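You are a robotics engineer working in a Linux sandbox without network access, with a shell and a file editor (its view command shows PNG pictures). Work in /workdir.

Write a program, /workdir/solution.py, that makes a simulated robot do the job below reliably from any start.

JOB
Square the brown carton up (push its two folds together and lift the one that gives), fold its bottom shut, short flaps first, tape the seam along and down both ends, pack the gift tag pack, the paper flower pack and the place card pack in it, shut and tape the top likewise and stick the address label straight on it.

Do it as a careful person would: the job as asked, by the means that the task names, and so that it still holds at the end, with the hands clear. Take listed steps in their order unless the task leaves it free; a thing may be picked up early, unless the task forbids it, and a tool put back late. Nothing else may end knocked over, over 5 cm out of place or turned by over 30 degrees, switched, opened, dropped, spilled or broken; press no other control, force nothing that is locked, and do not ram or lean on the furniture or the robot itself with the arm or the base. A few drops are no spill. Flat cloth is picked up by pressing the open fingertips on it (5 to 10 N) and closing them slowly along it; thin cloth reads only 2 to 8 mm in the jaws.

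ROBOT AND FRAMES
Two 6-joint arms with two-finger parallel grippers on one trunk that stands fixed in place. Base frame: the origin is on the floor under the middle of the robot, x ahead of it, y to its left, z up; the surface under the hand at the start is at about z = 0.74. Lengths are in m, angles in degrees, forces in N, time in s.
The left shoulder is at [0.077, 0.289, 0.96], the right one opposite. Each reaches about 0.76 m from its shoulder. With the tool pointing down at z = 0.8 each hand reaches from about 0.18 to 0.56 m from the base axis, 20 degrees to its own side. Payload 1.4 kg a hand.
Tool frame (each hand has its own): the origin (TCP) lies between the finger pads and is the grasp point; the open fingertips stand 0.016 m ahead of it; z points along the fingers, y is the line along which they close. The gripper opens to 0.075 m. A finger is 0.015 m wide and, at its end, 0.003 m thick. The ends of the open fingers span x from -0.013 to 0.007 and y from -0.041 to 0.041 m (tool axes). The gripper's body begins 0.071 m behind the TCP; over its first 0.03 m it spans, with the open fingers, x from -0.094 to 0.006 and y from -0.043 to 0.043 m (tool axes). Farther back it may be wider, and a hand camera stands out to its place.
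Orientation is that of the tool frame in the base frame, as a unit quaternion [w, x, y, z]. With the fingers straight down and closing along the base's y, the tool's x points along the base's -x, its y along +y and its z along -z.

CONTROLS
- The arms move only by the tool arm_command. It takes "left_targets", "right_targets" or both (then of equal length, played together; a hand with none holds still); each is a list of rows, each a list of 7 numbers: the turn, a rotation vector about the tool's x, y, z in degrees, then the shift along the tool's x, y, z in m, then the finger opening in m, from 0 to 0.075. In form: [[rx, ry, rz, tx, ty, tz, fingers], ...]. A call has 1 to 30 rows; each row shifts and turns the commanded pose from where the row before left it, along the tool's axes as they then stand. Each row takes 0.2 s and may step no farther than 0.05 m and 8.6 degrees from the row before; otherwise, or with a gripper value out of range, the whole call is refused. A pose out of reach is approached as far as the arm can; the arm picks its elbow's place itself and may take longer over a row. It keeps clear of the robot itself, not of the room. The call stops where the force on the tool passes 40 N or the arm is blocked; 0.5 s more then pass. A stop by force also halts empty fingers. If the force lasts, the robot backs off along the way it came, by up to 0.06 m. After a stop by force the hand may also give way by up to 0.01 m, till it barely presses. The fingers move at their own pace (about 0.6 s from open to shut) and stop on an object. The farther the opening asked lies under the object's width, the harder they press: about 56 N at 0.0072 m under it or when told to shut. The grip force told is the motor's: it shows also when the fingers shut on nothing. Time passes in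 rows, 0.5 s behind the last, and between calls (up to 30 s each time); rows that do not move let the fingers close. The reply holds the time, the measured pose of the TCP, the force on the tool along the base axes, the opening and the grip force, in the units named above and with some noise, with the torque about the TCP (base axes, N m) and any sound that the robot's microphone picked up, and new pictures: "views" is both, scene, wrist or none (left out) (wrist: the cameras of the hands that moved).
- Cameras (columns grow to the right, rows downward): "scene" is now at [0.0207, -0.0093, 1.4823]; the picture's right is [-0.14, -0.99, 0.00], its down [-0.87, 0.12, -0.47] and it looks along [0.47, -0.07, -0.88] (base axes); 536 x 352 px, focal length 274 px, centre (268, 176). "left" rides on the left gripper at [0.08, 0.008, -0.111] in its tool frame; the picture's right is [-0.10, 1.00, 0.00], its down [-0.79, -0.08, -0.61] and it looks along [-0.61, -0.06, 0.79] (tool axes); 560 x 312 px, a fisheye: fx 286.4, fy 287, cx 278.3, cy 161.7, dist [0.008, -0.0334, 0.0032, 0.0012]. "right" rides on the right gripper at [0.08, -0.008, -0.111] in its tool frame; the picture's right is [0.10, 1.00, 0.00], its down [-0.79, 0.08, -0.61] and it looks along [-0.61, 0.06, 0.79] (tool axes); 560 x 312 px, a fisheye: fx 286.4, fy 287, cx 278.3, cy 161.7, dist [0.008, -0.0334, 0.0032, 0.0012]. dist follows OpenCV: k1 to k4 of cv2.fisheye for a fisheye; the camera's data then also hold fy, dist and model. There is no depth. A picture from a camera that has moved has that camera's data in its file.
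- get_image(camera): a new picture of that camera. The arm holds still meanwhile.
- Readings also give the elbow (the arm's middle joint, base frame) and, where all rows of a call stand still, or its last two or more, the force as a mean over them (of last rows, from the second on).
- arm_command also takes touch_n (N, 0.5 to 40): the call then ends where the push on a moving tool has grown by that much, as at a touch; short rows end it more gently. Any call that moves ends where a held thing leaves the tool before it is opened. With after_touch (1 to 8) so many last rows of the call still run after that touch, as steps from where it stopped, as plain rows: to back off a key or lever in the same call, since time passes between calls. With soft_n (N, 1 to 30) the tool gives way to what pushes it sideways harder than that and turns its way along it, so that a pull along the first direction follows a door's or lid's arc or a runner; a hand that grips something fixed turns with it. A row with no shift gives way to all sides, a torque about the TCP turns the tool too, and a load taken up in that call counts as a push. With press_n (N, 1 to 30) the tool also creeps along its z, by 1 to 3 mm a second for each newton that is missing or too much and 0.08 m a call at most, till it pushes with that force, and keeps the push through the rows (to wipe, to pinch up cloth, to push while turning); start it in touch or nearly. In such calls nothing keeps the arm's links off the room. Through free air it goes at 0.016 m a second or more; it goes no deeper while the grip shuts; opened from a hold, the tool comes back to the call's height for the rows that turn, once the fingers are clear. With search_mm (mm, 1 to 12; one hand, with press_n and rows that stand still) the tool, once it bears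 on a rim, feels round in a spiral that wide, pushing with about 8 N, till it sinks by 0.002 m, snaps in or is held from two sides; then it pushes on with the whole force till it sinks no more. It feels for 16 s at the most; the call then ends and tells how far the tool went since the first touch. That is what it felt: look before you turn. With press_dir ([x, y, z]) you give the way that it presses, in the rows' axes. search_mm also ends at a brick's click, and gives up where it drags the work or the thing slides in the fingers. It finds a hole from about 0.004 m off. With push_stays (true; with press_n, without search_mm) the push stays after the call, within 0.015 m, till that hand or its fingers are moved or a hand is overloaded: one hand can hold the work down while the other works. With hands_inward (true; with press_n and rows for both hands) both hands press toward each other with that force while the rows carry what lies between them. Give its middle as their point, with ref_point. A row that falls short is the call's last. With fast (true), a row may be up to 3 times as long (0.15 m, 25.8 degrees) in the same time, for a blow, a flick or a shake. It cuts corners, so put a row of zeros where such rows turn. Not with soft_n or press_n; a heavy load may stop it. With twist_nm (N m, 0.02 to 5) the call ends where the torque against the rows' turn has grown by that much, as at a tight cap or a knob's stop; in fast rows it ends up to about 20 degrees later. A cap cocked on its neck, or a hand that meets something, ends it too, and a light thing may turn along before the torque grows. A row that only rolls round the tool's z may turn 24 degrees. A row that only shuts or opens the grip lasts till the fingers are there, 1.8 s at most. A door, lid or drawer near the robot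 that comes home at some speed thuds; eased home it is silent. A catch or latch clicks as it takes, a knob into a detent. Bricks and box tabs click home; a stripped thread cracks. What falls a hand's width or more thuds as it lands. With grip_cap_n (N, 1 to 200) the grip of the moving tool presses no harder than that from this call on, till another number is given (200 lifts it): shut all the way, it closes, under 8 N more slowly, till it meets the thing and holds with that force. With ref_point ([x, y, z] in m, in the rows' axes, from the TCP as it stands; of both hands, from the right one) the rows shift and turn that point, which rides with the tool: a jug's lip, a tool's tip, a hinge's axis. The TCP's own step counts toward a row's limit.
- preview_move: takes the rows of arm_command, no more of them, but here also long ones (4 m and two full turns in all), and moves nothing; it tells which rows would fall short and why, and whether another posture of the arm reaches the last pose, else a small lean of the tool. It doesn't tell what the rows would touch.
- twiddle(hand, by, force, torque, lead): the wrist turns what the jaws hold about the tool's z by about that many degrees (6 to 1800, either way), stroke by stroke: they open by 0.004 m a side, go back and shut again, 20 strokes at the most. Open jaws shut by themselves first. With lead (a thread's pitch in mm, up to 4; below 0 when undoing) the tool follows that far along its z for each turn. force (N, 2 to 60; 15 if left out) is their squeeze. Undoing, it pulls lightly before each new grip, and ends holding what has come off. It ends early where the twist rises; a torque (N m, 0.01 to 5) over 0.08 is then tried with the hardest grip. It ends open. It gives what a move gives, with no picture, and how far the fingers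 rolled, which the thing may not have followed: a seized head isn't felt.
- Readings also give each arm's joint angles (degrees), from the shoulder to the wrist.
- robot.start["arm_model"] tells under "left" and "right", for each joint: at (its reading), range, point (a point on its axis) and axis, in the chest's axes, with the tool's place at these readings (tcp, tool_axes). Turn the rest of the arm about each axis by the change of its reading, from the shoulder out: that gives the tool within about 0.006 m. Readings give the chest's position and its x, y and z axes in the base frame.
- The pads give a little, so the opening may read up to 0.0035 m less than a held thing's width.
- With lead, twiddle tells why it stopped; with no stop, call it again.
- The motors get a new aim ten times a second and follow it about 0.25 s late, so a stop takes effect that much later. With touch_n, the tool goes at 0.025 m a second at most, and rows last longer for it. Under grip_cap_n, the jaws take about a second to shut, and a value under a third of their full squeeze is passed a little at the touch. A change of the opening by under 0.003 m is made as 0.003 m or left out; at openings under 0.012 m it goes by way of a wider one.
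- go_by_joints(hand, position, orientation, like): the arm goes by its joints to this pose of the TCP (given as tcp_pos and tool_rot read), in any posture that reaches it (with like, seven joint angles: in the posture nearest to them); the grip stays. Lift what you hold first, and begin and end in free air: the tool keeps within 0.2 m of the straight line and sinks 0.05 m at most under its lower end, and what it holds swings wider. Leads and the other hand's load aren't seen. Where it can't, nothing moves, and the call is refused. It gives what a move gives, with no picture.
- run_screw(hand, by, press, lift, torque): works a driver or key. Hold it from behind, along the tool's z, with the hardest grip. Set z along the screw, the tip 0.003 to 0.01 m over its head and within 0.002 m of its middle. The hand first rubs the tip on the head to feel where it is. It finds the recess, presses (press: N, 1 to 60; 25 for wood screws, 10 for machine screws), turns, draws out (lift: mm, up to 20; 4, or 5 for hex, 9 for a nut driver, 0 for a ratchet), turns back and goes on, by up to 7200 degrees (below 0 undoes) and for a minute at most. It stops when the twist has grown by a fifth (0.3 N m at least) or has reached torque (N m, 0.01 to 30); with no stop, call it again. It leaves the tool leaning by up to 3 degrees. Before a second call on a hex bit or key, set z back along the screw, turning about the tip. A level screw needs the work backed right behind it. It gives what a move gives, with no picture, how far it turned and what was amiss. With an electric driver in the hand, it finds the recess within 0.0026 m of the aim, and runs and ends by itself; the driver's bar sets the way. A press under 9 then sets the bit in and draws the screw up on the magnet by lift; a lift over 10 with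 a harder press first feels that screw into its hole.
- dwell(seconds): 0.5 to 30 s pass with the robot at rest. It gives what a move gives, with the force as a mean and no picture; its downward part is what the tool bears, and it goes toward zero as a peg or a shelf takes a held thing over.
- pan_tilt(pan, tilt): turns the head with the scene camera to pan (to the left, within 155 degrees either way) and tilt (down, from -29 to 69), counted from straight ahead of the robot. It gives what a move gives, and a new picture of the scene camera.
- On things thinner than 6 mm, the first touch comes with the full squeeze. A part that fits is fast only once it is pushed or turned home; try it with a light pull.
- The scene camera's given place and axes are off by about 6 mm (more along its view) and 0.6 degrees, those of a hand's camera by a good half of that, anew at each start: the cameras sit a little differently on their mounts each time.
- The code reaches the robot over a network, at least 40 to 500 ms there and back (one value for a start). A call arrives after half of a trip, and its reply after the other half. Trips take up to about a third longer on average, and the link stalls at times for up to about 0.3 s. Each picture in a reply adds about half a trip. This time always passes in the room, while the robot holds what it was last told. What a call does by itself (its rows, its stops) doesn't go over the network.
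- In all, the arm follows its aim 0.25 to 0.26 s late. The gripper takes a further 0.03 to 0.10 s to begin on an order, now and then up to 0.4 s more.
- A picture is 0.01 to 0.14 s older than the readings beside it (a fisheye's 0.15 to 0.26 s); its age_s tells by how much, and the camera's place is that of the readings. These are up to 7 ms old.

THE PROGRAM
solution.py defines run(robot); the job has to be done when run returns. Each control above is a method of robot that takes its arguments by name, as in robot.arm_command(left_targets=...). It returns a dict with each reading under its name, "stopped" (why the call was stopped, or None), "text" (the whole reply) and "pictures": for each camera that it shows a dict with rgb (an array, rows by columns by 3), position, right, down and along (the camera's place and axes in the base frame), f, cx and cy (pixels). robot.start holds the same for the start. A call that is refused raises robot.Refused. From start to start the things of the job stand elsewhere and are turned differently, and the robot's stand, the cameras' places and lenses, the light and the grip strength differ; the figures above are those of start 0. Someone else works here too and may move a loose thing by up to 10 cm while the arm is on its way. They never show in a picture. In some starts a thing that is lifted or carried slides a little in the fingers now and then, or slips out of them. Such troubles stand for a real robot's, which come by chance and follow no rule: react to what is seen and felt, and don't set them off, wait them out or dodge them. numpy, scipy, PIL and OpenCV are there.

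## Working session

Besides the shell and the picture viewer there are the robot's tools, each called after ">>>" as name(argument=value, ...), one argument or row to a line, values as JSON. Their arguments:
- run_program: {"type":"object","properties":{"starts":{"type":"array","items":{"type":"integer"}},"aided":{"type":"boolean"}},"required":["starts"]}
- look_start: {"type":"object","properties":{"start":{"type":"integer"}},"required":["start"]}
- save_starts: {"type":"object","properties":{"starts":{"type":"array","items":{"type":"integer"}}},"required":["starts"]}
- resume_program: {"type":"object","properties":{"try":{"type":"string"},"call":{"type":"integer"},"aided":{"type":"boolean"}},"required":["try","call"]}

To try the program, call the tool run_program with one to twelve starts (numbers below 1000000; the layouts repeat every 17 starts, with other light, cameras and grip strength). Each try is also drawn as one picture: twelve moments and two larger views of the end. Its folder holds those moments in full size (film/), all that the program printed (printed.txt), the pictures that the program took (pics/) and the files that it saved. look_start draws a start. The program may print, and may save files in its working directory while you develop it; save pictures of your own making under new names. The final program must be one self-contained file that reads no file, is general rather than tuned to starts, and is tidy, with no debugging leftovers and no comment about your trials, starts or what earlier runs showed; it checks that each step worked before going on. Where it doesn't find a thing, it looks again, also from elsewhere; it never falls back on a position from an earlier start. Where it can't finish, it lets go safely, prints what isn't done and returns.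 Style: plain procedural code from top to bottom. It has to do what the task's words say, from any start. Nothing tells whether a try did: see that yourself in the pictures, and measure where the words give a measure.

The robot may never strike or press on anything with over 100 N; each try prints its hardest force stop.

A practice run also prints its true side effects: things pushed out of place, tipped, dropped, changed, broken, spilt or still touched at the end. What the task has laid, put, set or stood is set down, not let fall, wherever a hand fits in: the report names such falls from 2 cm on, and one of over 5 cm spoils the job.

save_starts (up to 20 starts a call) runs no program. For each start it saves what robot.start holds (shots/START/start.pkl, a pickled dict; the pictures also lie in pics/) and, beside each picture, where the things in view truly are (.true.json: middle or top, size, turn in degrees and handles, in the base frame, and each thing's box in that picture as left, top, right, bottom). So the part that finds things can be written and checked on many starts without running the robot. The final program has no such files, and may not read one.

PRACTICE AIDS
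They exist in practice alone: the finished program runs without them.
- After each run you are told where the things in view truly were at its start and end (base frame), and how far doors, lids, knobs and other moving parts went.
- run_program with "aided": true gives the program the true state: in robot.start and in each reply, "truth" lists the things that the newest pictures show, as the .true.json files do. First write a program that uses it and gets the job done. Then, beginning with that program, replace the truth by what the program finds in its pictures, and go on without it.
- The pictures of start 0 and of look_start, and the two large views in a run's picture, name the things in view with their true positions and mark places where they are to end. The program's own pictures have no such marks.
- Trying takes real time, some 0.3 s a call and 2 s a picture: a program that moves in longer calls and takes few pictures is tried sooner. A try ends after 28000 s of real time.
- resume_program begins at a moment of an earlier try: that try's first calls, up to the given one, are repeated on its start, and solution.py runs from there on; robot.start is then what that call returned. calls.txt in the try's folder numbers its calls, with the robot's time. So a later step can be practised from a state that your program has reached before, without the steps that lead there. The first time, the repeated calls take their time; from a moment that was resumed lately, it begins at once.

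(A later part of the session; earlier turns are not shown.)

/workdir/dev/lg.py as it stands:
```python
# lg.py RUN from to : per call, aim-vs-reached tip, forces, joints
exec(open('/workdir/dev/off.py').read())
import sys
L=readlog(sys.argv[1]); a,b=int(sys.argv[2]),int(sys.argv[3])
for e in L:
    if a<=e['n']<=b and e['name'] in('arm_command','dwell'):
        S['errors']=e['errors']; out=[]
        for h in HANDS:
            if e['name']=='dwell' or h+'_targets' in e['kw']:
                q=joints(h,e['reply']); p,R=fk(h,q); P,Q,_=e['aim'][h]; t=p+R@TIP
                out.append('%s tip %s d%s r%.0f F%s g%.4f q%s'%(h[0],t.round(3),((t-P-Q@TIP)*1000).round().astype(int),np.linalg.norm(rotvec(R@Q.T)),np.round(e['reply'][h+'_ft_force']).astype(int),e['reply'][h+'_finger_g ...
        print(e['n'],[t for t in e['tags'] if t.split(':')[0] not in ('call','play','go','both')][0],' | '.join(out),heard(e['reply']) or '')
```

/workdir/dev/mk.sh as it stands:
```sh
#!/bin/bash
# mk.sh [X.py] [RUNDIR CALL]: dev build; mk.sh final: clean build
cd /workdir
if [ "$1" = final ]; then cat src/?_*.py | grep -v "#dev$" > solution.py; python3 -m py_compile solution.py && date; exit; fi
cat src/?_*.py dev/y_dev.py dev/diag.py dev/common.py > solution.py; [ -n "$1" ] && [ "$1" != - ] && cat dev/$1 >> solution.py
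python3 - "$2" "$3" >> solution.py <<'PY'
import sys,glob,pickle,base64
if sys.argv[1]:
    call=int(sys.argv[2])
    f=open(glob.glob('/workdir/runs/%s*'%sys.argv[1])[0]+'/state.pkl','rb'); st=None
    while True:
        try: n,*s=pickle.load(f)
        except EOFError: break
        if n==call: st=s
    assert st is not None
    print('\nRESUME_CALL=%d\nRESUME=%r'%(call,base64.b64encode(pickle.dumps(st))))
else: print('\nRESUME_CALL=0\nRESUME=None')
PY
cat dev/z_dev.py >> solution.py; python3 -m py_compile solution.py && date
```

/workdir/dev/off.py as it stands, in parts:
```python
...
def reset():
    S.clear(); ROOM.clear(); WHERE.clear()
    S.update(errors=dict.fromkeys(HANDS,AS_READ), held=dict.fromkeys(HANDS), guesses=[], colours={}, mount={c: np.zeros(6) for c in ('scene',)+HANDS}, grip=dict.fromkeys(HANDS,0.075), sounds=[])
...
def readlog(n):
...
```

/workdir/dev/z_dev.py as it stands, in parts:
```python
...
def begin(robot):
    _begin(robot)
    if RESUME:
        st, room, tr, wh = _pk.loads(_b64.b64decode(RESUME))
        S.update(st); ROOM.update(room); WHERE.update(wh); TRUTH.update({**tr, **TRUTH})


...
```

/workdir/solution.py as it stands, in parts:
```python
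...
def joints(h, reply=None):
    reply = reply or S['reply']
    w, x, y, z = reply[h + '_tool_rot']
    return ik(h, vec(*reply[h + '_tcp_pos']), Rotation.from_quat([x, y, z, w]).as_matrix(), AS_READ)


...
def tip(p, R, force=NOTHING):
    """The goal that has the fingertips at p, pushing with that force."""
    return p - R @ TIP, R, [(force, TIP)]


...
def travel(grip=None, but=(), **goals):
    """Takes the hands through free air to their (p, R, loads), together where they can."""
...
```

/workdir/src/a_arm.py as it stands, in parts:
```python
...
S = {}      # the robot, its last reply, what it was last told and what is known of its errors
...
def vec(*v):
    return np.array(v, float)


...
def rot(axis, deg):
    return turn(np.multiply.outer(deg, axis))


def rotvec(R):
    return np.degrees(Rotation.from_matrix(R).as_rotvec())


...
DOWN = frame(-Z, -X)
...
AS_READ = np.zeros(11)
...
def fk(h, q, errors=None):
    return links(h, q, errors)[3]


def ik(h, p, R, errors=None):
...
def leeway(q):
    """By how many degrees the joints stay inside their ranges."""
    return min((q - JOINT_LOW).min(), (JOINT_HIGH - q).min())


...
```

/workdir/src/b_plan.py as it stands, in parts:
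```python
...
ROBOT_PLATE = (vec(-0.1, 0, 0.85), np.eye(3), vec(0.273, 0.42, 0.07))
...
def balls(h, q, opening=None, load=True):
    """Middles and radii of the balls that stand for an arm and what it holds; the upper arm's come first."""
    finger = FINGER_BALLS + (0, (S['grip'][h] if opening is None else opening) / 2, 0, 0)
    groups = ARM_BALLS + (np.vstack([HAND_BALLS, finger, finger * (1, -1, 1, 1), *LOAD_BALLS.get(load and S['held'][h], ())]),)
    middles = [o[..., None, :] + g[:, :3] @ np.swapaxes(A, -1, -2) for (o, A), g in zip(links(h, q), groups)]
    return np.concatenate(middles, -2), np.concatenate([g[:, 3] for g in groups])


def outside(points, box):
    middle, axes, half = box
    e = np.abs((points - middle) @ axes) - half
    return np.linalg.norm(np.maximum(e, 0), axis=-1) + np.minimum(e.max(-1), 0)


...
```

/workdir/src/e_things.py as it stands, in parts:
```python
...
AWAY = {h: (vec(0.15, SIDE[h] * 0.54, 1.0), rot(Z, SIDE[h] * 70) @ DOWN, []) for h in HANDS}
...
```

View /workdir/runs/084_start23/film.png

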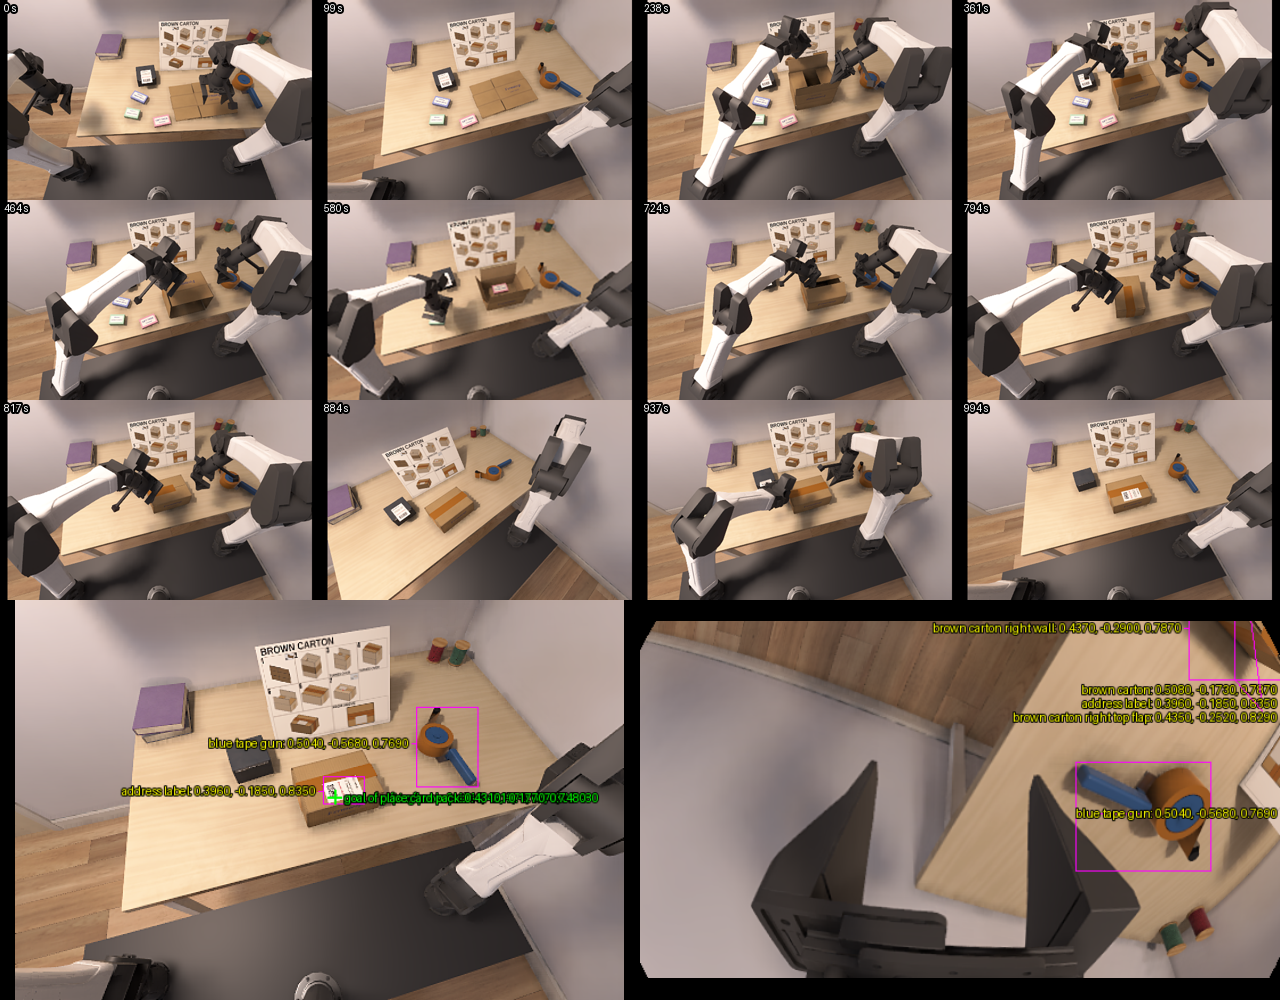

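```bash
cd /workdir && cat src/i_tape.py
```

```text
# ---------------------------------------------------------------- the tape gun

# A grip is the tool's place and axes in the gun's frame, and how far it slants across the handle.
TAPING_GRIP = (HANDLE, frame(-Z, X), 0)
MOVING_GRIPS = [(vec(min(-0.215, lean / 1000 - 0.2), 0.033, 0.003 if slant else -0.005), rot(X, slant) @ rot(Y, -lean) @ rot(Z, flip) @ DOWN, slant)
                for slant in (0, -20, 20, -35, 35, -50)
                for lean, flip in ((0, 0), (10, 0), (20, 0), (30, 0), (38, 0), (15, 180), (0, 180), (-15, 180), (-30, 180), (-40, 180))]


def gun_goal(roller, axes, force=None, weight=4.0):
    """The right hand's goal that has the gun's roller at a place, pushing with that force."""
    at, R, _ = S['gun grip']
    return roller + axes @ at, axes @ R, [(f, (point - at) @ R) for f, point in ((force, NOTHING), (Z * weight, ROLL)) if np.any(f)]


def lying(v, up=0.0):
    return flat(v, GUN_HEIGHT + up), rot(Z, v[2])


def at_handle(grip, v, back=0.0):
    """The right hand's goal at the handle of the lying gun, or that far before it."""
    (at, R, slant), (roller, G) = grip, lying(v)
    return roller + G @ (at + rot(X, slant) @ Z * back), G @ R, []


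def roller():
    """Where the gun's roller is, and the gun's axes."""
    (p, R), (at, G, _) = pose('right'), S['gun grip']
    return p - R @ G.T @ at, R @ G.T


def swing_gun(to, axes):
    start, first = roller()
    v = rotvec(first.T @ axes)
    go(right=[gun_goal(start + (to - start) * t, first @ turn(v * t)) for t in np.linspace(0.1, 1, 10)], step=0.04)


def parking_place():
    """A place for the gun, clear of the flat carton, where the hand can take it in the grip for taping."""
    carton_room = [(flat(v, GUN_HEIGHT), rot(Z, v[2]), vec(0.122, 0.186, 0.1)) for v in (WHERE['flat carton'], squaring_place())]
    for y in np.arange(-0.585, -0.72, -0.01):
        heading = math.degrees(math.atan2(y + 0.3, 0.32)) + 78
        G = rot(Z, heading)
        place = vec(0.38, y, GUN_HEIGHT) - G @ HANDLE
        if all(outside(place + G @ ROLL, box) > 0.115 and outside(place, box) > 0.06 for box in carton_room):
            break
    return vec(*place[:2], heading)


def moving_grip(to):
    """The most upright grip in which the hand gets to the gun, and with it to that place."""
    return max(MOVING_GRIPS, key=lambda grip: min(3, ease('right', at_handle(grip, WHERE['gun'], 0.01), 0.055) + 3,
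                                                  *(leeway(ik('right', *at_handle(grip, v, 0.04)[:2])) for v in (WHERE['gun'], to))))


def take_gun(to=None):
    """Takes the gun up in the grip for taping, or takes hold of it to move it to a place."""
    for _ in range(4):
        grip = TAPING_GRIP if to is None else moving_grip(to)
        if leeway(ik('right', *at_handle(grip, WHERE['gun'])[:2])) < -19:
            raise Trouble('the tape gun is out of reach')
        at, R, slants = grip
        if not reach_over('right', 'gun', at_handle((at + X * 0.08 * (R[0, 0] > 0), R, slants), WHERE['gun'], 0.13)):
            continue
        go(right=[at_handle(grip, WHERE['gun'], back) for back in (0.05, 0)], step=0.025, grip=0.052 if slants else 0.06)
        fingers('right', 0.0, hold=4 if slants else 2, squeeze=8 if slants else 200)
        if 0.017 < gap('right') < (0.045 if slants else 0.027):
            S.setdefault('gun home', WHERE['gun'])
            S['gun grip'], S['held']['right'] = grip, 'gun'
            del ROOM['gun']
            if not slants:
                go(right=[gun_goal(*lying(WHERE['gun'], 0.04))], step=0.02)
            return
        fingers('right', 0.06)
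        go(right=[at_handle(grip, WHERE['gun'], 0.1)])
    raise Trouble('the tape gun cannot be gripped')


def lay_gun(v):
    """Carries the gun to a place and lays it down. In a slanting grip it is only dragged there."""
    grip = S['gun grip']
    if grip[2]:
        go(right=[at_handle(grip, v)], step=0.015)
    else:
        go(right=[gun_goal(*lying(v, 0.04))], step=0.035)
        go(right=[gun_goal(*lying(v, 0.008)), at_handle(grip, v)], step=0.014)
    let_go('right', 0.052 if grip[2] else 0.06)
    note('gun', v)
    go(right=[at_handle(grip, v, 0.09)])


def topple_gun(v):
    """Pushes the gun that stands on its roll over onto its flat side. The fingertips rise with the roll's face."""
    def goal(R, out, up):
        return tip(flat(v, TABLE + up) - way * (0.027 + finger_stands_out(R, way, 0.02) + out), R)
    way = -rot(Z, v[2]) @ Y
    R = max((aimed(azimuth, tilt, roll) for tilt in (55, 40, 20) for azimuth in range(-120, 31, 15) for roll in (0, 90, -90)),
            key=lambda R: min(8, ease('right', goal(R, 0.02, 0.068), 0.0), leeway(ik('right', *goal(R, -0.06, 0.116)[:2]))) + 3 * R[:, 2] @ way)
    travel(grip=0.0, right=goal(R, 0.03, 0.13))
    go(right=[goal(R, 0.02, 0.068)], step=0.02)
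    go(right=[goal(R, -0.045, 0.114), goal(R, -0.06, 0.116), goal(R, -0.03, 0.17)], step=0.01)


def sight_gun(pic, guesses, reach, turns):
    """Notes the gun as lying or as standing, whichever fits a picture better. Gives that name, if any, and both places."""
    found = {name: sight(model_of(name), pic, guess, reach, turns) for name, guess in guesses.items()}
    name = max(found, key=lambda name: found[name][1])
    if found[name][1]:
        for other in found:
            ROOM.pop(other, None)
        note(name, found[name][0])
    return found[name][1] and name, {name: v for name, (v, _) in found.items()}


def find_fallen_gun():
    """Finds the gun after it has left the fingers, and lays it flat if it stands on its roll."""
    for _ in range(4):
        travel(**AWAY)
        name, guesses = sight_gun(turn_head(-40, 56), dict.fromkeys(('gun', 'standing gun'), (0.52, -0.55, 0)), 0.3, every_turn('gun'))
        turn_head(*HEAD)
        if not name:
            find_again('gun')
            name, guesses = 'gun', dict.fromkeys(guesses, WHERE['gun'])
        name = sight_gun(look_along('right', ROOM[name][1][0], vec(0.4, -0.2, -0.9)), guesses, 0.12, np.arange(-30, 31, 10))[0] or name
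        if name == 'gun':
            return
        topple_gun(WHERE[name])
    raise Trouble('the tape gun does not lie flat')


def move_gun(to):
    if 'gun' not in ROOM:
        find_fallen_gun()
    for _ in range(4):
        if np.linalg.norm(WHERE['gun'][:2] - to[:2]) < 0.025 and abs(wrap(WHERE['gun'][2] - to[2])) < 10:
            return
        take_gun(to)
        lay_gun(to)
        find_again('gun', ['right'])
    raise Trouble('the tape gun does not get to its place')


def park_gun():
    S['parking'] = parking_place()
    move_gun(S['parking'])


def put_gun_back():
    move_gun(S.get('gun home', WHERE['gun']))


# ---------------------------------------------------------------- taping

def holding_seam(up, down=0.0):
    """The left hand's goal with a fingertip on each long flap, near the seam's left end."""
    rim, W = carton()
    return tip(rim + W @ Y * 0.07 + Z * up, W @ rot(X, -48) @ rot(Z, -90) @ DOWN, -Z * down)


def backing(out=0.0, up=0.0, force=0.0):
    """The left hand's goal with its fingertips on the left end wall."""
    rim, W = carton()
    return tip(rim + W @ vec(0, 0.117 + out, up - 0.03), W @ rot(Y, -12) @ rot(X, -40) @ DOWN, -W @ Y * force)


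def lay_strip():
    """Holds the long flaps shut and tapes the seam from beyond its middle to the right end and down that wall."""
    def roll(*stages, step=0.01, **other):
        go(right=[gun_goal(rim + W @ (drift + (0, y, z)), axes, W @ vec(0, *force)) for y, z, force in stages], step=step, **other)
        trace((roller()[0] - rim) @ W - drift * Z)  #dev
        return (roller()[0] - rim) @ W - drift * Z

    def steer(*stages, **options):
        drift[0] -= roll(*stages, **options)[0]
    approach(lambda h: holding_seam(0.08), grip=0.052, hands=['left'])
    go(left=[holding_seam(*w) for w in ((0.04, 2), (0.02, 8), (0.003, 13))], step=0.012)
    rim, W = carton()
    axes, drift = frame(-W @ X, W @ vec(0, 0.105, -1)), np.zeros(3)
    top, end = 0.0155, -0.126
    take_gun()
    swing_gun(rim + W @ vec(0, -0.22, 0.055), axes)
    steer((-0.02, 0.05, (0, 0)), step=0.03)
    foresee_flaps(LONG, 90)
    for _ in range(3):
        z = roll((0, top - 0.016, (0, 0)))[2]
        drift[2] += z - top
        if z > top - 0.01:
            break
    steer((0, top, (0, -7)), (0.03, top, (0, -7)))
    steer((-0.04, top, (-1.5, -7)))
    steer((-0.1, top, (-1.5, -7)))
    go(left=[holding_seam(0.012), holding_seam(0.035), backing(0.02, 0.055), backing(0.014)], grip=0.0, step=0.025)
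    roll((-0.112, top, (0, -6)), (-0.124, top - 0.006, (0, -2.5)), (-0.132, -0.008, (0, -0.5)), left=[backing()])
    push = 9.5 + 1.5 * S['strips'][0]
    for z, down in ((-0.016, 0), (-0.058, 1), (-0.008, -1)):
        roll((end, z, (push, -down)), left=[backing(force=push - 1)], step=0.008)
    S['strips'][0] += 1
    roll((end - 0.012, -0.008, (0, 0)), (-0.23, 0.055, (0, 0)), left=[backing(0.004), backing(0.03, 0.06)], step=0.025)
    swing_gun(*lying(S['parking'], 0.045))
    lay_gun(S['parking'])


def tape_shows(pics, points, across):
    """Whether the pictures show tape at these points of the carton: they are warmer in colour than the card to their sides."""
    rim, W = carton()
    more = []
    for pic in pics:
        pixels = project(pic, rim + (points[:, None] + np.outer((-0.046, -0.038, -0.006, 0.006, 0.038, 0.046), X)) @ W.T)
        warm, free = sample(pic['warm'], pixels), sample(pic['free'], pixels).min(1) > 0.99
        facing = (pic['at'] - rim - points @ W.T) @ W @ across > 0.06
        more.append(np.where(free & facing, warm[:, 2:4].mean(1) - np.median(warm[:, [0, 1, 4, 5]], axis=1), -1))
    if np.sort(np.max(more, 0))[0] < 0.18: print('tape', np.sort(np.max(more, 0) * 100).round().astype(int)[[0, 1, -1]], end=' ')  #dev
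    return np.mean(np.max(more, 0) > 0.1) > 0.9


def half_is_taped():
    """Tape has to show on the top and on the end wall. Where the light hides it, three strips and flaps that stay shut will do."""
    pics = watch()
    if S['strips'][0] >= 3:
        return WHERE['carton'][LONG].min() > 75
    rim, W = carton()
    top, wall = np.outer(np.linspace(0.01, -0.105, 12), Y) + Z * 0.003, np.outer(np.linspace(-0.008, -0.04, 5), Z) - Y * 0.114
    if tape_shows(pics, top, Z) and tape_shows(pics, wall, -Y):
        return True
    pics.append(look_along('right', rim + W @ wall[2], W @ vec(0, 0.9, -0.4)))
    return tape_shows(pics, top, Z) and tape_shows(pics, wall, -Y)


def tape_right_half():
    move_gun(S['parking'])
    while not (S['strips'][0] and half_is_taped()):
        if S['strips'][0] > 3:
            raise Trouble('the tape does not stick')
        straighten()
        lay_strip()


# ---------------------------------------------------------------- turning the carton

def aimed(azimuth, tilt, roll=0):
    """The tool's axes when it leans from straight down toward a heading; unrolled, its camera is underneath."""
    return rot(Z, azimuth) @ rot(Y, -tilt) @ rot(Z, roll) @ DOWN


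def finger_stands_out(R, way, depth):
    """How far the shut fingers reach from their tips in a level direction, within that height above the tips."""
    ends = np.array([(x, y, 0) for x in (-0.009, 0.006) for y in (-0.003, 0.003)])
    roots = np.array([(x, y, -0.087) for x in (-0.095, 0.006) for y in (-0.026, 0.026)])
    points = np.vstack([ends + (roots - ends) * t for t in np.linspace(0, 1, 30)]) @ R.T
    return (points[points[:, 2] <= depth] @ way).max()


def push_round(contact, normal, wanted):
    """Turns the carton to the wanted heading with two fingertips on opposite walls, and brings it to the working spot."""
    def goal(h, t, out=0.0, up=0.0):
        (rim, _), s = carton(), SIDE[h]
        W = rot(Z, WHERE['carton'][2] + wrap(wanted - WHERE['carton'][2], 360) * t)
        outward = W @ normal * s
        R = aimed(-62, 48) if h == 'left' else aimed(65, 40)
        at = rim + flat(S['spot'] - rim) * t + W @ contact * s + Z * (up - 0.02)
        return tip(at + outward * (finger_stands_out(R, -outward, 0.022) + out), R)
    approach(goal, 0, 0.016, 0.05)
    for t in (0.33, 0.67, 1):
        v = WHERE['carton']
        foresee(S['stance'], np.r_[v[:2] + (S['spot'][:2] - v[:2]) * t, v[2] + wrap(wanted - v[2]) * t, v[3:]])
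    both(goal, [(0, 0.016), (0,)], step=0.015)
    both(goal, [(t,) for t in np.linspace(0.1, 1, 10)], step=0.018)
    both(goal, [(1, 0.018), (1, 0.022, 0.065)], step=0.02)
    watch(turns=(-16, -8, 0, 8, 16))


def rename_ends():
    """Counts the carton's ends the other way round."""
    v = WHERE['carton'].copy()
    v[2] = wrap(v[2] + 180)
    v[4:] = v[4:].reshape(-1, 2)[:, ::-1].ravel()
    note_carton(v)
    S['strips'].reverse()


def straighten(within=7):
    """Turns the carton till its seam runs from left to right, and keeps it near the working spot."""
    for _ in range(5):
        heading = WHERE['carton'][2]
        astray = np.linalg.norm(WHERE['carton'][:2] - S['spot'][:2]) > 0.045
        if abs(heading) < within and not astray:
            return
        if abs(heading) < (25 * astray if WHERE['carton'][LONG].min() > 30 else 50):
            slide_to_spot()
        elif abs(heading) > 40:
            push_round(vec(math.copysign(0.052, heading), 0.114, 0), Y, 0)
        else:
            push_round(vec(-0.079, math.copysign(0.082, heading), 0) * math.copysign(1, heading), -X * math.copysign(1, heading), 0)
    raise Trouble('the carton does not turn')


def half_turn():
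    """Turns the taped half of the seam to the left."""
    S['spot'] = working_spot()
    for _ in range(6):
        if not S['strips'][0]:
            return straighten()
        if WHERE['carton'][2] < -85:
            rename_ends()
        else:
            push_round(vec(-0.079, 0.082, 0), -X, -102)
    raise Trouble('the carton does not turn')


def clasp(h, part, angle, x, z, out=0.0, force=0.0):
    """A hand's goal with its fingertips on an end wall, that part of the way to the working spot. The hand rolls with the angle."""
    v, s = WHERE['carton'], SIDE[h]
    W = rot(Z, v[2] * (1 - part))
    R = rot(Y, angle - 55) @ rot(X, -58) @ rot(Z, 20) if h == 'left' else rot(Y, 0.55 * angle - 70) @ rot(X, 42) @ rot(Z, -45)
    return tip(flat(v) + (S['spot'] - flat(v)) * part + W @ vec(x, s * (0.117 + out), z), R @ DOWN, force * (0.03 * Z - s * W @ Y))


def slide_to_spot():
    """Slides the carton to the working spot between the fingertips."""
    z = STANCES[S['stance']][0] + 0.015
    approach(clasp, 0, 45, 0, z + 0.05, 0.035)
    foresee(S['stance'], np.r_[S['spot'][:2], 0, WHERE['carton'][3:]])
    both(clasp, [(0, 45, 0, z, 0.012)], step=0.02)
    both(clasp, [(0, 45, 0, z, 0, 1), (0, 45, 0, z, 0, 8), (1, 45, 0, z, 0, 8)], step=0.01)
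    both(clasp, [(1, 45, 0, z), (1, 45, 0, z, 0.02), (1, 45, 0, z + 0.05, 0.04)], step=0.015)
    watch()


def tip_over():
    """Clasps the carton's end walls near the robot and lifts it, so that it swings over and lies with its open end to the robot."""
    if S['stance'] != 'on its flaps':
        return
    straighten()
    S['spot'] = flat((0.425, working_spot(-0.21, 0.2)[1]))
    approach(clasp, 0, 0, -0.046, 0.87, 0.035)
    for stance in ('upright', 'lying'):
        foresee(stance, np.r_[S['spot'][:2], np.zeros(6)])
    both(clasp, [(0, 0, -0.046, 0.84, 0.012)], step=0.02)
    both(clasp, [(0, 0, -0.046, 0.84, 0, 1), (0, 0, -0.046, 0.84, 0, 16)], step=0.008)
    both(clasp, [(*w, 0, 16) for w in ((0.1, 15, -0.038, 0.872), (0.3, 30, -0.025, 0.893), (0.6, 45, -0.012, 0.905), (0.9, 60, 0, 0.906),
                                       (1, 80, -0.004, 0.886), (1, 90, -0.014, 0.862))], step=0.012)
    both(clasp, [(1, 90, -0.014, 0.866), (1, 90, -0.014, 0.868, 0.02), (1, 60, -0.03, 0.92, 0.04)], step=0.015)
    watch()
    if S['stance'] == 'on its flaps':
        raise Trouble('the carton does not tip over')
```

```bash
cd /workdir && cat dev/off.py | head -80; python3 dev/lg.py 084_start15 333 353 | cut -c1-260; python3 dev/lg.py 084_start8 301 322 | cut -c1-260
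```

```text
import json, glob, pickle, os, time
for _f in sorted(glob.glob('/workdir/src/?_*.py')): exec(compile(open(_f).read(),_f,'exec'))
from PIL import Image
np.set_printoptions(precision=4, suppress=True, linewidth=200)
def reset():
    S.clear(); ROOM.clear(); WHERE.clear()
    S.update(errors=dict.fromkeys(HANDS,AS_READ), held=dict.fromkeys(HANDS), guesses=[], colours={}, mount={c: np.zeros(6) for c in ('scene',)+HANDS}, grip=dict.fromkeys(HANDS,0.075), sounds=[])
reset()
def rd(n): return glob.glob('/workdir/runs/%s*'%n)[0]
def readlog(n):
    f=open(rd(n)+'/log.pkl','rb'); L=[]
    while True:
        try: L.append(pickle.load(f))
        except EOFError: break
    for a,b in zip(L,L[1:]): b['reply']={**{k:v for k,v in a['reply'].items() if k!='truth'},**b['reply']}
    files={}
    for g in sorted(glob.glob(rd(n)+'/pics/*.png')):
        b=os.path.basename(g)
        if not b.startswith('000_'): files.setdefault(b[:-4].split('_')[1],[]).append(g)
    for c in files:
        E=[e for e in L if c in e['pics']]
        for e,g in zip(E[::-1],files[c][::-1]): e['pics'][c]['file']=g
    return L
def picof(e,c=None):
    c=c or list(e['pics'])[0]
    p=dict(e['pics'][c]); p['rgb']=np.asarray(Image.open(p['file']).convert('RGB'))
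    return develop(c,dict(e['reply'],pictures={c:p}))
def truth(e): return {t['name']:t for t in e['reply'].get('truth',[])}
def stateat(n,call):
    f=open(rd(n)+'/state.pkl','rb')
    while True:
        k,st,room,tr,*wh=pickle.load(f)
        if k==call:
            S.update(st); ROOM.clear(); ROOM.update(room)
            if wh: WHERE.clear(); WHERE.update(wh[0])
            return tr
def save(im,n='a'): Image.fromarray(np.ascontiguousarray(im)).save('/workdir/pics/%s.png'%n)
def overlay(pic,parts,sc=1,edges=None,col=(0,255,0)):
    im=cv2.resize(pic['rgb'],None,fx=sc,fy=sc,interpolation=cv2.INTER_CUBIC).copy()
    t=np.linspace(0,1,9)[:,None]
    for _,c in parts:
        for a,b in rim_edges(pic,c):
            px=(np.clip(project(pic,c[a]*t+c[b]*(1-t)),-2000,2000)+0.5)*sc-0.5
            cv2.polylines(im,[np.round(px*8).astype(np.int32)],False,col,1,cv2.LINE_AA,3)
    if edges is not None:
        for p in edges[2]: cv2.circle(im,tuple(np.round((p+0.5)*sc-0.5).astype(int).tolist()),1,(255,0,255),-1)
    return im
def tile(ims,cols):
    h=max(i.shape[0] for i in ims); w=max(i.shape[1] for i in ims)
    M=np.zeros((h*((len(ims)+cols-1)//cols),w*cols,3),np.uint8)
    for k,i in enumerate(ims): M[k//cols*h:k//cols*h+i.shape[0],k%cols*w:k%cols*w+i.shape[1]]=i if i.ndim==3 else i[...,None]
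    return M
if os.path.exists('/workdir/pics/a.png'): os.remove('/workdir/pics/a.png')
if os.path.exists('/workdir/dev/lay.pkl'): LAY=pickle.load(open('/workdir/dev/lay.pkl','rb'))
def heard(reply):
    return [w.strip() for line in reply['text'].split('\n') if line.startswith('heard:') for w in line[6:].split(',')]
334 travel:402 r tip [ 0.148 -0.542  0.981] d[-268 -333   60] r25 F[ 0  2 -1] g0.0664 q[ 7 93 81] 
335 travel:402 l tip [0.197 0.263 0.848] d[  47 -277 -136] r26 F[1 0 1] g0.0750 q[ 10 129  68] 
336 fingers:370 l tip [0.197 0.262 0.848] d[-3 -2 -1] r0 F[1 1 0] g0.0750 q[ 10 129  68] 
338 slide:1686 l tip [0.199 0.262 0.836] d[-2 -2 50] r0 F[ 0 -1  0] g0.0196 q[ 12 130  65] 
339 clear_hands:1896 r tip [ 0.148 -0.543  0.981] d[-2 -3 -3] r0 F[0 0 0] g0.0664 q[ 7 93 81] 
340 fingers:370 l tip [0.199 0.262 0.836] d[0 0 0] r0 F[ 0 -1  1] g0.0196 q[ 12 130  65] 
341 clear_hands:1906 l tip [0.214 0.263 0.912] d[ 0  0 -1] r0 F[ 0  1 -1] g0.0196 q[  7 117  84] 
342 fingers:370 r tip [ 0.148 -0.543  0.981] d[-2 -3 -3] r0 F[-1  1  0] g0.0664 q[ 7 93 81] 
343 travel:402 l tip [0.149 0.542 0.983] d[-66 280  70] r26 F[-2 -3 -2] g0.0196 q[ 6 93 83] | r tip [ 0.148 -0.543  0.981] d[-2 -3 -3] r0 F[0 1 0] g0.0664 q[ 7 93 81] 
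344 travel:402 l tip [ 0.341 -0.082  0.943] d[ 191 -622  -41] r131 F[-2  3 -1] g0.0746 q[28 77 49] | r tip [ 0.338 -0.336  0.941] d[188 204 -43] r132 F[2 0 1] g0.0750 q[ -1 113  64] 
348 travel:402 r tip [ 0.152 -0.541  0.98 ] d[-187 -206   38] r131 F[-2  2 -2] g0.0750 q[ 8 93 81] 
349 travel:402 l tip [0.203 0.265 0.847] d[-136  348  -95] r131 F[2 0 0] g0.0746 q[ 11 128  68] 
350 fingers:370 l tip [0.203 0.265 0.847] d[ 2  1 -2] r0 F[2 0 0] g0.0746 q[ 11 128  68] 
352 slide:1686 l tip [0.202 0.265 0.834] d[ 1  1 48] r0 F[1 0 1] g0.0204 q[ 12 130  65] 
353 clear_hands:1896 r tip [ 0.152 -0.542  0.981] d[ 2 -2 -3] r1 F[-1  0 -1] g0.0750 q[ 8 93 81] 
302 travel:402 r tip [ 0.147 -0.54   0.983] d[-200 -204   41] r132 F[-2  2 -2] g0.0748 q[ 6 93 80] 
303 travel:402 l tip [0.228 0.038 0.841] d[-119  122 -102] r42 F[ 1 -3  0] g0.0751 q[ 20 108  48] 
304 fingers:370 l tip [0.228 0.039 0.84 ] d[3 3 1] r0 F[0 0 0] g0.0751 q[ 20 108  48] 
306 slide:1686 l tip [0.225 0.038 0.807] d[ 6  3 31] r0 F[1 0 1] g0.0200 q[ 24 112  41] 
307 clear_hands:1896 r tip [ 0.147 -0.54   0.984] d[-3  0  0] r0 F[0 1 0] g0.0748 q[ 6 93 80] 
308 fingers:370 l tip [0.225 0.038 0.807] d[0 0 0] r0 F[-1  0  0] g0.0200 q[ 24 112  41] 
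309 clear_hands:1906 l tip [0.225 0.038 0.886] d[0 0 0] r0 F[ 0  1 -2] g0.0200 q[ 17 102  58] 
310 fingers:370 r tip [ 0.147 -0.54   0.984] d[-3  0  0] r0 F[-1  1 -1] g0.0748 q[ 6 93 80] 
311 travel:402 l tip [0.152 0.54  0.984] d[-73 502  97] r160 F[1 2 2] g0.0200 q[ 5 94 78] | r tip [ 0.147 -0.54   0.984] d[-3  0  0] r0 F[0 1 0] g0.0748 q[ 6 93 80] 
312 travel:402 l tip [ 0.348 -0.08   0.942] d[ 198 -620  -42] r131 F[ 0  0 -1] g0.0751 q[24 82 41] | r tip [ 0.346 -0.335  0.941] d[196 205 -43] r131 F[1 0 0] g0.0748 q[ -2 112  62] 
316 travel:402 r tip [ 0.148 -0.54   0.984] d[-200 -206   41] r132 F[ 1 -4  1] g0.0748 q[ 6 93 80] 
317 travel:402 l tip [0.218 0.036 0.838] d[-129  118 -105] r131 F[ 2 -2  0] g0.0751 q[ 26 108  61] 
318 fingers:370 l tip [0.218 0.036 0.838] d[ 0  1 -1] r0 F[ 1 -1 -1] g0.0751 q[ 26 108  61] 
320 slide:1686 l tip [0.217 0.038 0.776] d[-1  0  0] r0 F[-1  0  1] g0.0197 q[ 33 113  48] 
321 slide:1687 l tip [0.218 0.039 0.766] d[0 1 2] r0 F[ 0  2 19] g0.0191 q[ 35 114  46] 
322 slide:1688 l tip [0.255 0.023 0.766] d[-5  3  2] r1 F[-5  3 14] g0.0191 q[ 42 100  54] 
```

```bash
cd /workdir && cat > /tmp/b1.py <<'EOF'
exec(open('/workdir/dev/off.py').read())
import re,sys
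names=['up']*6+['fore']*7+['elb','wrj']+['wr']*2+['hb']*9+['neck']*3+['rod','rod','cam']+['f']*12
for d in sorted(glob.glob('runs/0[5-9]*_start*')):
    if not os.path.exists(d+'/log.pkl'): continue
    try: L=readlog(os.path.basename(d))
    except Exception as e: continue
    for i,e in enumerate(L):
        t=e['reply'].get('text','')
        for line in t.split('\n'):
            if "robot's body" in line:
                h='left' if line.startswith('left') else 'right'
                reset(); S['reply']=e['reply']; q=joints(h); m,r=balls(h,q,e['reply'][h+'_finger_gap'])
                g=outside(m,ROBOT_PLATE)-r; g[:6]=9; k=g.argmin(); k2=np.argsort(g)[1]
                own=np.linalg.norm(m[17:,None]-m[None,:4],axis=-1).min(-1)-r[17:]-0.05
                print(os.path.basename(d),i,h,'tcp',fk(h,q)[0].round(3),'q',q.round(),'near',names[k],m[k].round(3),'%.0f'%(1000*g[k]),names[k2],m[k2].round(3),'%.0f'%(1000*g[k2]),'own %.0f'%(1000*own.min()),'axis %.0f'%(1000*(np.linalg.norm(m[17:,:2]-m[0,:2],axis=1).min()-0.08)))
EOF
python3 /tmp/b1.py 2>&1 | cut -c1-240
```

```text
061_start0 14 right tcp [ 0.219 -0.232  0.948] q [ -1. -28. 136.  59.  65.   1.] near f [ 0.225 -0.264  0.923] 45 f [ 0.228 -0.272  0.937] 46 own -16 axis -47
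061_start0 15 right tcp [ 0.219 -0.232  0.948] q [ -1. -28. 136.  59.  65.   1.] near f [ 0.225 -0.264  0.923] 45 f [ 0.228 -0.272  0.937] 46 own -16 axis -47
061_start0 16 right tcp [ 0.219 -0.232  0.948] q [ -1. -28. 136.  59.  65.   1.] near f [ 0.225 -0.264  0.923] 45 f [ 0.228 -0.272  0.937] 46 own -16 axis -47
079_start6 234 right tcp [ 0.2   -0.189  0.956] q [ 85. -11. 137.  66. 143.   8.] near f [ 0.174 -0.179  0.926] -5 f [ 0.159 -0.17   0.937] -1 own -24 axis -40
079_start6 246 right tcp [ 0.201 -0.187  0.954] q [ 85. -10. 137.  65. 144.   8.] near f [ 0.176 -0.178  0.925] -6 f [ 0.161 -0.168  0.935] -3 own -23 axis -38
079_start6 258 right tcp [ 0.201 -0.187  0.956] q [ 85.  -9. 137.  66. 144.   8.] near f [ 0.176 -0.178  0.926] -5 f [ 0.16  -0.168  0.936] -2 own -22 axis -38
079_start6 270 right tcp [ 0.199 -0.187  0.956] q [ 85. -10. 137.  66. 144.   9.] near f [ 0.174 -0.178  0.927] -5 f [ 0.159 -0.168  0.937] -1 own -23 axis -39
082_start8 353 right tcp [0.215 0.045 0.829] q [ 67.  37.  90.  51.  87. -18.] near f [0.174 0.058 0.881] -17 f [0.176 0.061 0.856] -15 own 150 axis 192
082_start8 367 right tcp [0.218 0.047 0.822] q [ 67.  38.  90.  50.  88. -19.] near f [0.176 0.059 0.874] -15 f [0.179 0.092 0.87 ] -12 own 155 axis 197
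082_start8 381 right tcp [0.218 0.045 0.822] q [ 66.  38.  90.  50.  88. -19.] near f [0.177 0.058 0.874] -14 f [0.179 0.091 0.87 ] -12 own 154 axis 195
082_start8 395 right tcp [0.218 0.044 0.825] q [ 66.  37.  90.  50.  88. -19.] near f [0.176 0.056 0.876] -15 f [0.179 0.09  0.873] -12 own 153 axis 194
084_start15 337 left tcp [0.201 0.262 0.859] q [  1.  12. 130.  65.  91.  59.] near f [0.188 0.27  0.854] 8 f [0.196 0.276 0.867] 11 own 75 axis 32
084_start15 351 left tcp [0.204 0.265 0.857] q [  1.  12. 130.  65.  91.  59.] near f [0.19  0.273 0.852] 10 f [0.199 0.279 0.865] 14 own 78 axis 34
084_start15 365 left tcp [0.203 0.265 0.856] q [  1.  13. 130.  65.  91.  59.] near f [0.19  0.272 0.852] 10 f [0.199 0.279 0.865] 14 own 78 axis 33
084_start15 379 left tcp [0.2   0.262 0.857] q [  1.  12. 130.  65.  91.  59.] near f [0.187 0.27  0.853] 7 f [0.196 0.277 0.866] 11 own 75 axis 31
084_start8 305 left tcp [0.22  0.026 0.827] q [ 64.  24. 112.  41.  90. -27.] near hb [ 0.189 -0.05   0.911] -3 hb [ 0.189 -0.015  0.909] -3 own 132 axis 139
```

```bash
cd /workdir && python3 dev/v.py 084_start15 2 1 335 336 337 338 2>&1 | tail -3; ls runs/084_start15/film | head -20; cat dev/v.py
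```

```text
    fs = src[slice(*[int(v) if v else None for v in s.split(':')])] if ':' in s else [src[int(s)]]
                                                                                      ~~~^^^^^^^^
IndexError: list index out of range
00_0s.png
01_81s.png
02_116s.png
03_208s.png
04_273s.png
05_355s.png
06_418s.png
07_496s.png
08_529s.png
09_581s.png
10_650s.png
11_720s.png
#!/usr/bin/env python3
"""v.py run cols scale sel... ; run = number or 'last'; sel = index into the sorted pictures (after the start's), a:b range, f<k> film; optional @x0,y0,x1,y1"""
import sys, os, glob
from PIL import Image, ImageDraw
run, cols, sc = sys.argv[1], int(sys.argv[2]), float(sys.argv[3])
d = sorted(glob.glob('/workdir/runs/*'))[-1] if run=='last' else glob.glob("/workdir/runs/%s*"%(run if "_" in run else "%03d_"%int(run)))[0]
allp=[f for f in sorted(glob.glob(d+'/pics/*.png')) if not os.path.basename(f).startswith('000_')]
film=sorted(glob.glob(d+'/film/*.png'))
ims=[]
if os.path.exists('/workdir/pics/a.png'): os.remove('/workdir/pics/a.png')
for s in sys.argv[4:]:
    crop=None
    if '@' in s:
        s,c=s.split('@'); crop=[int(v) for v in c.split(',')]
    src=allp
    if s[0]=='f': src=film; s=s[1:]
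    elif s[0] in 'slr':
        src=[f for f in allp if {'s':'scene','l':'left','r':'right'}[s[0]] in os.path.basename(f)]; s=s[1:]
    elif s[0]=='u':
        src=sorted(f for f in glob.glob(d+'/*.png')+glob.glob(d+'/*.jpg') if not f.endswith('film.png')); s=s[1:]
    fs = src[slice(*[int(v) if v else None for v in s.split(':')])] if ':' in s else [src[int(s)]]
    for f in fs:
        im=Image.open(f).convert('RGB')
        if crop: im=im.crop(crop)
        im=im.resize((int(im.width*sc),int(im.height*sc)),Image.LANCZOS)
        n=os.path.basename(f)[:-4]
        dr=ImageDraw.Draw(im); dr.rectangle([0,0,6*len(n)+4,12],fill=(0,0,0)); dr.text((2,0),n,fill=(255,255,0))
        ims.append(im)
w=max(i.width for i in ims); h=max(i.height for i in ims)
rows=(len(ims)+cols-1)//cols
M=Image.new('RGB',(w*min(cols,len(ims)),h*rows))
for k,im in enumerate(ims): M.paste(im,((k%cols)*w,(k//cols)*h))
M.save('/workdir/pics/a.png'); print(d,len(allp),M.size)
```

```bash
cd /workdir && cat dev/x4.py | head -40; cat dev/z_dev.py; cat dev/y_dev.py | head -60; grep -n "AWAY =" -A2 src/*.py
```

```text
def run(robot):
    import time
    begin(robot)
    look_over()
    h = 'left'
    qs = varied(viewpoints(h, flat(WHERE['flat carton'], TABLE), 0.3, 0.42), joints(h), 6)
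        travel(grip=0.075, left=(*fk(h, q), []))
        if k >= 4:
            for pause in (0, 0.2, 0.2, 0.3, 0.5, 1.5):
                time.sleep(pause)
                r = S['robot'].get_image(camera=h)
                print(k, S['robot'].n, r.get('t'), sorted(r)[:30] if k == 4 and pause == 0 else '')
    for k in (4, 5):
        travel(grip=0.075, left=(*fk(h, qs[k]), []))
        fingers(h, 0.075, hold=0)
        for pause in (0, 0.3, 1.5):
            time.sleep(pause)
            r = S['robot'].get_image(camera=h)
            print(k, S['robot'].n, r.get('t'))
    travel(grip=0.075, left=(*fk(h, vec(50, 26, 61, 59, 60, 0)), []))
    travel(grip=0.0, left=tip(vec(0.555, -0.166, 1.012), RAMPS['left']))
    for pause in (0, 0.3, 2):
        time.sleep(pause)
        r = S['robot'].get_image(camera='scene')
    go(left=[tip(vec(0.555, -0.166, 0.978), RAMPS['left'])], step=0.008)
    for pause in (0, 2):
        time.sleep(pause)
        r = S['robot'].get_image(camera='scene')
    print(S['robot'].n)


import pickle as _pk, base64 as _b64
np.set_printoptions(precision=4, suppress=True, linewidth=200)
TRUTH = {}


class Proxy:
    """Dev only: counts and logs calls, keeps the program's state before each of them."""

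    def __init__(self, robot):
        self.r = robot
        self.start = robot.start
        self.n = RESUME_CALL
        TRUTH.update({t['name']: t for t in robot.start.get('truth', [])})

    def keep(self):
        st = {k: v for k, v in S.items() if k not in ('robot', 'reply')}
        with open('state.pkl', 'ab') as f:
            _pk.dump((self.n, st, ROOM, TRUTH, WHERE), f)

    def __getattr__(self, name):
        f = getattr(self.r, name)
        if name == 'Refused':
            return f

        def call(**kw):
            self.keep()
            r = f(**kw)
            self.n += 1
            TRUTH.update({t['name']: t for t in r.get('truth', [])})
            import sys
            fr = sys._getframe(1); tags = []
            while fr:
                tags.append('%s:%d' % (fr.f_code.co_name, fr.f_lineno)); fr = fr.f_back
            with open('log.pkl', 'ab') as g:
                _pk.dump(dict(n=self.n, name=name, kw=kw, tags=tags, aim=dict(S.get('aim', {})), errors=dict(S.get('errors', {})), reply={k: v for k, v in r.items() if k != 'pictures'},
                              pics={c: {a: b for a, b in p.items() if a != 'rgb'} for c, p in r.get('pictures', {}).items()}), g)
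            odd = [l for l in r['text'].split('\n') if not l.startswith(('t:', 'left_', 'right_', 'chest', 'head', 'left joints', 'right joints', 'pictures', 'stops so far', 'heard'))]
            if odd and name == 'arm_command' and not r['stopped']:
                print('  #%d' % self.n, [t for t in tags[:6] if t.split(':')[0] not in ('call', 'play', 'go', 'travel')][:2], ' | '.join(odd)[:150])
            return r
        return call


_begin, _run = begin, run


def begin(robot):
    _begin(robot)
    if RESUME:
        st, room, tr, wh = _pk.loads(_b64.b64decode(RESUME))
        S.update(st); ROOM.update(room); WHERE.update(wh); TRUTH.update({**tr, **TRUTH})


def run(robot):
    p = Proxy(robot)
    try:
        _run(p)
    except Exception as e:
        import traceback
        print('EXC', repr(e)[:130], [(f.name, f.lineno) for f in traceback.extract_tb(e.__traceback__)][1:6])
    p.keep()




def heard(reply):
    return [w.strip() for line in reply['text'].split('\n') if line.startswith('heard:') for w in line[6:].split(',')]
src/e_things.py:23:AWAY = {h: (vec(0.15, SIDE[h] * 0.54, 1.0), rot(Z, SIDE[h] * 70) @ DOWN, []) for h in HANDS}
src/e_things.py-24-
src/e_things.py-25-
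```

```bash
cd /workdir && cat > dev/x5.py <<'EOF'

def run(robot):
    import pickle
    begin(robot)
    travel(right=AWAY['right'])
    h = 'left'
    travel(grip=0.02, left=tip(vec(0.33, 0.15, 0.93), rot(Z, -30) @ DOWN))
    p0, R0 = fk(h, S['told'][h], AS_READ)
    out = []
    for opening in (0.02, 0.075):
      for y in (0.03, 0.16, 0.26):
        for z in (0.76, 0.84):
            for lean in (0, -12, -24, -36):
                for heading in (-120, -90, -60, -30, 0, 30, 60, 90):
                    if opening > 0.05 and (lean != -24 or y == 0.16):
                        continue
                    R = rot(Y, -lean) @ rot(Z, heading) @ DOWN
                    a, b = tip(vec(0.3, y, z), R)[0], tip(vec(0.12, y, z), R)[0]
                    if leeway(ik(h, a, R)) < 0:
                        continue
                    rows = [[*rotvec(R0.T @ R), *(R0.T @ (a - p0)), opening], [0, 0, 0, *(R.T @ (b - a)), opening]]
                    try:
                        r = S['robot'].preview_move(left_targets=rows)
                        out.append((opening, y, z, lean, heading, r['text']))
                    except Exception as e:
                        out.append((opening, y, z, lean, heading, 'EXC' + str(e)))
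    pickle.dump(out, open('probe.pkl', 'wb'))
    print(len(out), out[0], out[40])
EOF
dev/mk.sh x5.py
```

```text
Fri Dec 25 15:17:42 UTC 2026
```

>>> run_program(
  starts=[15],
  aided=true,
)

```text
start 15: the program ran to its end; ended at 27 s after 201 calls; force stops 0; side effects: none; picture: runs/085_start15/film.png
truly, at the start (base frame, m): brown carton middle [0.317, -0.05, 0.742], turned -90.0 degrees; gift tag pack middle [0.215, 0.121, 0.752], turned 43.0 degrees; brown carton inside top [0.277, -0.05, 0.818], turned -90.0 degrees; paper flower pack middle [0.201, 0.261, 0.757], turned -1.0 degrees; place card pack middle [0.339, 0.147, 0.755], turned 9.0 degrees; address label middle [0.444, 0.2, 0.815], turned -90.0 degrees; brown carton left wall middle [0.317, -0.015, 0.748], turned to 2.0 degrees (shut 90.0, open 0.0); brown carton left top flap middle [0.397, -0.015, 0.748], turned to 0.0 degrees (shut 90.0, open 0.0); brown carton front top flap middle [0.401, -0.05, 0.742], turned to 0.0 degrees (shut 90.0, open 0.0); brown carton left bottom flap middle [0.237, -0.015, 0.748], turned to 0.0 degrees (shut 90.0, open 0.0); brown carton front bottom flap middle [0.233, -0.05, 0.742], turned to 0.0 degrees (shut 90.0, open 0.0); brown carton back wall middle [0.317, -0.2, 0.751], turned to 178.0 degrees (shut 90.0, open 0.0); brown carton back top flap middle [0.401, -0.2, 0.751], turned to 0.0 degrees (shut 90.0, open 0.0); brown carton back bottom flap middle [0.233, -0.2, 0.751], turned to 0.0 degrees (shut 90.0, open 0.0); label feeder middle [0.477, 0.2, 0.777], turned -90.0 degrees; carton leaflet middle [0.677, -0.1, 0.873], turned -90.0 degrees
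truly, at the end (base frame, m): brown carton middle [0.317, -0.05, 0.742], turned -90.0 degrees; gift tag pack middle [0.215, 0.121, 0.752], turned 43.0 degrees; brown carton inside top [0.277, -0.05, 0.818], turned -90.0 degrees; paper flower pack middle [0.201, 0.261, 0.757], turned -1.0 degrees; place card pack middle [0.339, 0.147, 0.755], turned 9.0 degrees; address label middle [0.444, 0.2, 0.815], turned -90.0 degrees; label feeder middle [0.477, 0.2, 0.777], turned -90.0 degrees; brown carton left wall middle [0.317, -0.015, 0.748], turned to 2.0 degrees (shut 90.0, open 0.0); brown carton left top flap middle [0.397, -0.015, 0.748], turned to 0.0 degrees (shut 90.0, open 0.0); brown carton left bottom flap middle [0.237, -0.015, 0.748], turned to 0.0 degrees (shut 90.0, open 0.0); brown carton front top flap middle [0.401, -0.05, 0.742], turned to 0.0 degrees (shut 90.0, open 0.0); brown carton front bottom flap middle [0.233, -0.05, 0.742], turned to 0.0 degrees (shut 90.0, open 0.0); blue tape gun middle [0.357, -0.415, 0.769], turned 0.0 degrees; brown carton back wall middle [0.317, -0.2, 0.751], turned to 178.0 degrees (shut 90.0, open 0.0); brown carton back top flap middle [0.401, -0.2, 0.751], turned to 0.0 degrees (shut 90.0, open 0.0); brown carton back bottom flap middle [0.233, -0.2, 0.751], turned to 0.0 degrees (shut 90.0, open 0.0)
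truly, parts that move: brown carton left wall turns from 90 (shut) to 0 (open) degrees: 2 at the start, 2 to 2 on the way, 2 at the end; brown carton left top flap turns from 90 (shut) to 0 (open) degrees: 0 at the start, 0 to 0 on the way, 0 at the end; brown carton front top flap turns from 90 (shut) to 0 (open) degrees: 0 at the start, 0 to 0 on the way, 0 at the end; brown carton left bottom flap turns from 90 (shut) to 0 (open) degrees: 0 at the start, 0 to 0 on the way, 0 at the end; brown carton front bottom flap turns from 90 (shut) to 0 (open) degrees: 0 at the start, 0 to 0 on the way, 0 at the end; brown carton back wall turns from 90 (shut) to 0 (open) degrees: 178 at the start, 178 to 178 on the way, 178 at the end; brown carton back top flap turns from 90 (shut) to 0 (open) degrees: 0 at the start, 0 to 0 on the way, 0 at the end; brown carton back bottom flap turns from 90 (shut) to 0 (open) degrees: 0 at the start, 0 to 0 on the way, 0 at the end
199 (0.02, 0.03, 0.76, 0, -120, "left hand would fall short: row 2 (row 2: the arm would meet the robot's body; short by 0.125 m and 0.0 degrees; no clear posture reaches the last pose from here)") (0.02, 0.03, 0.84, -24, -60, "left hand would fall short: row 2 (row 2: the arm would meet the robot's body; short by 0.057 m and 0.0 degrees; no clear posture reaches the last pose from here)")
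```

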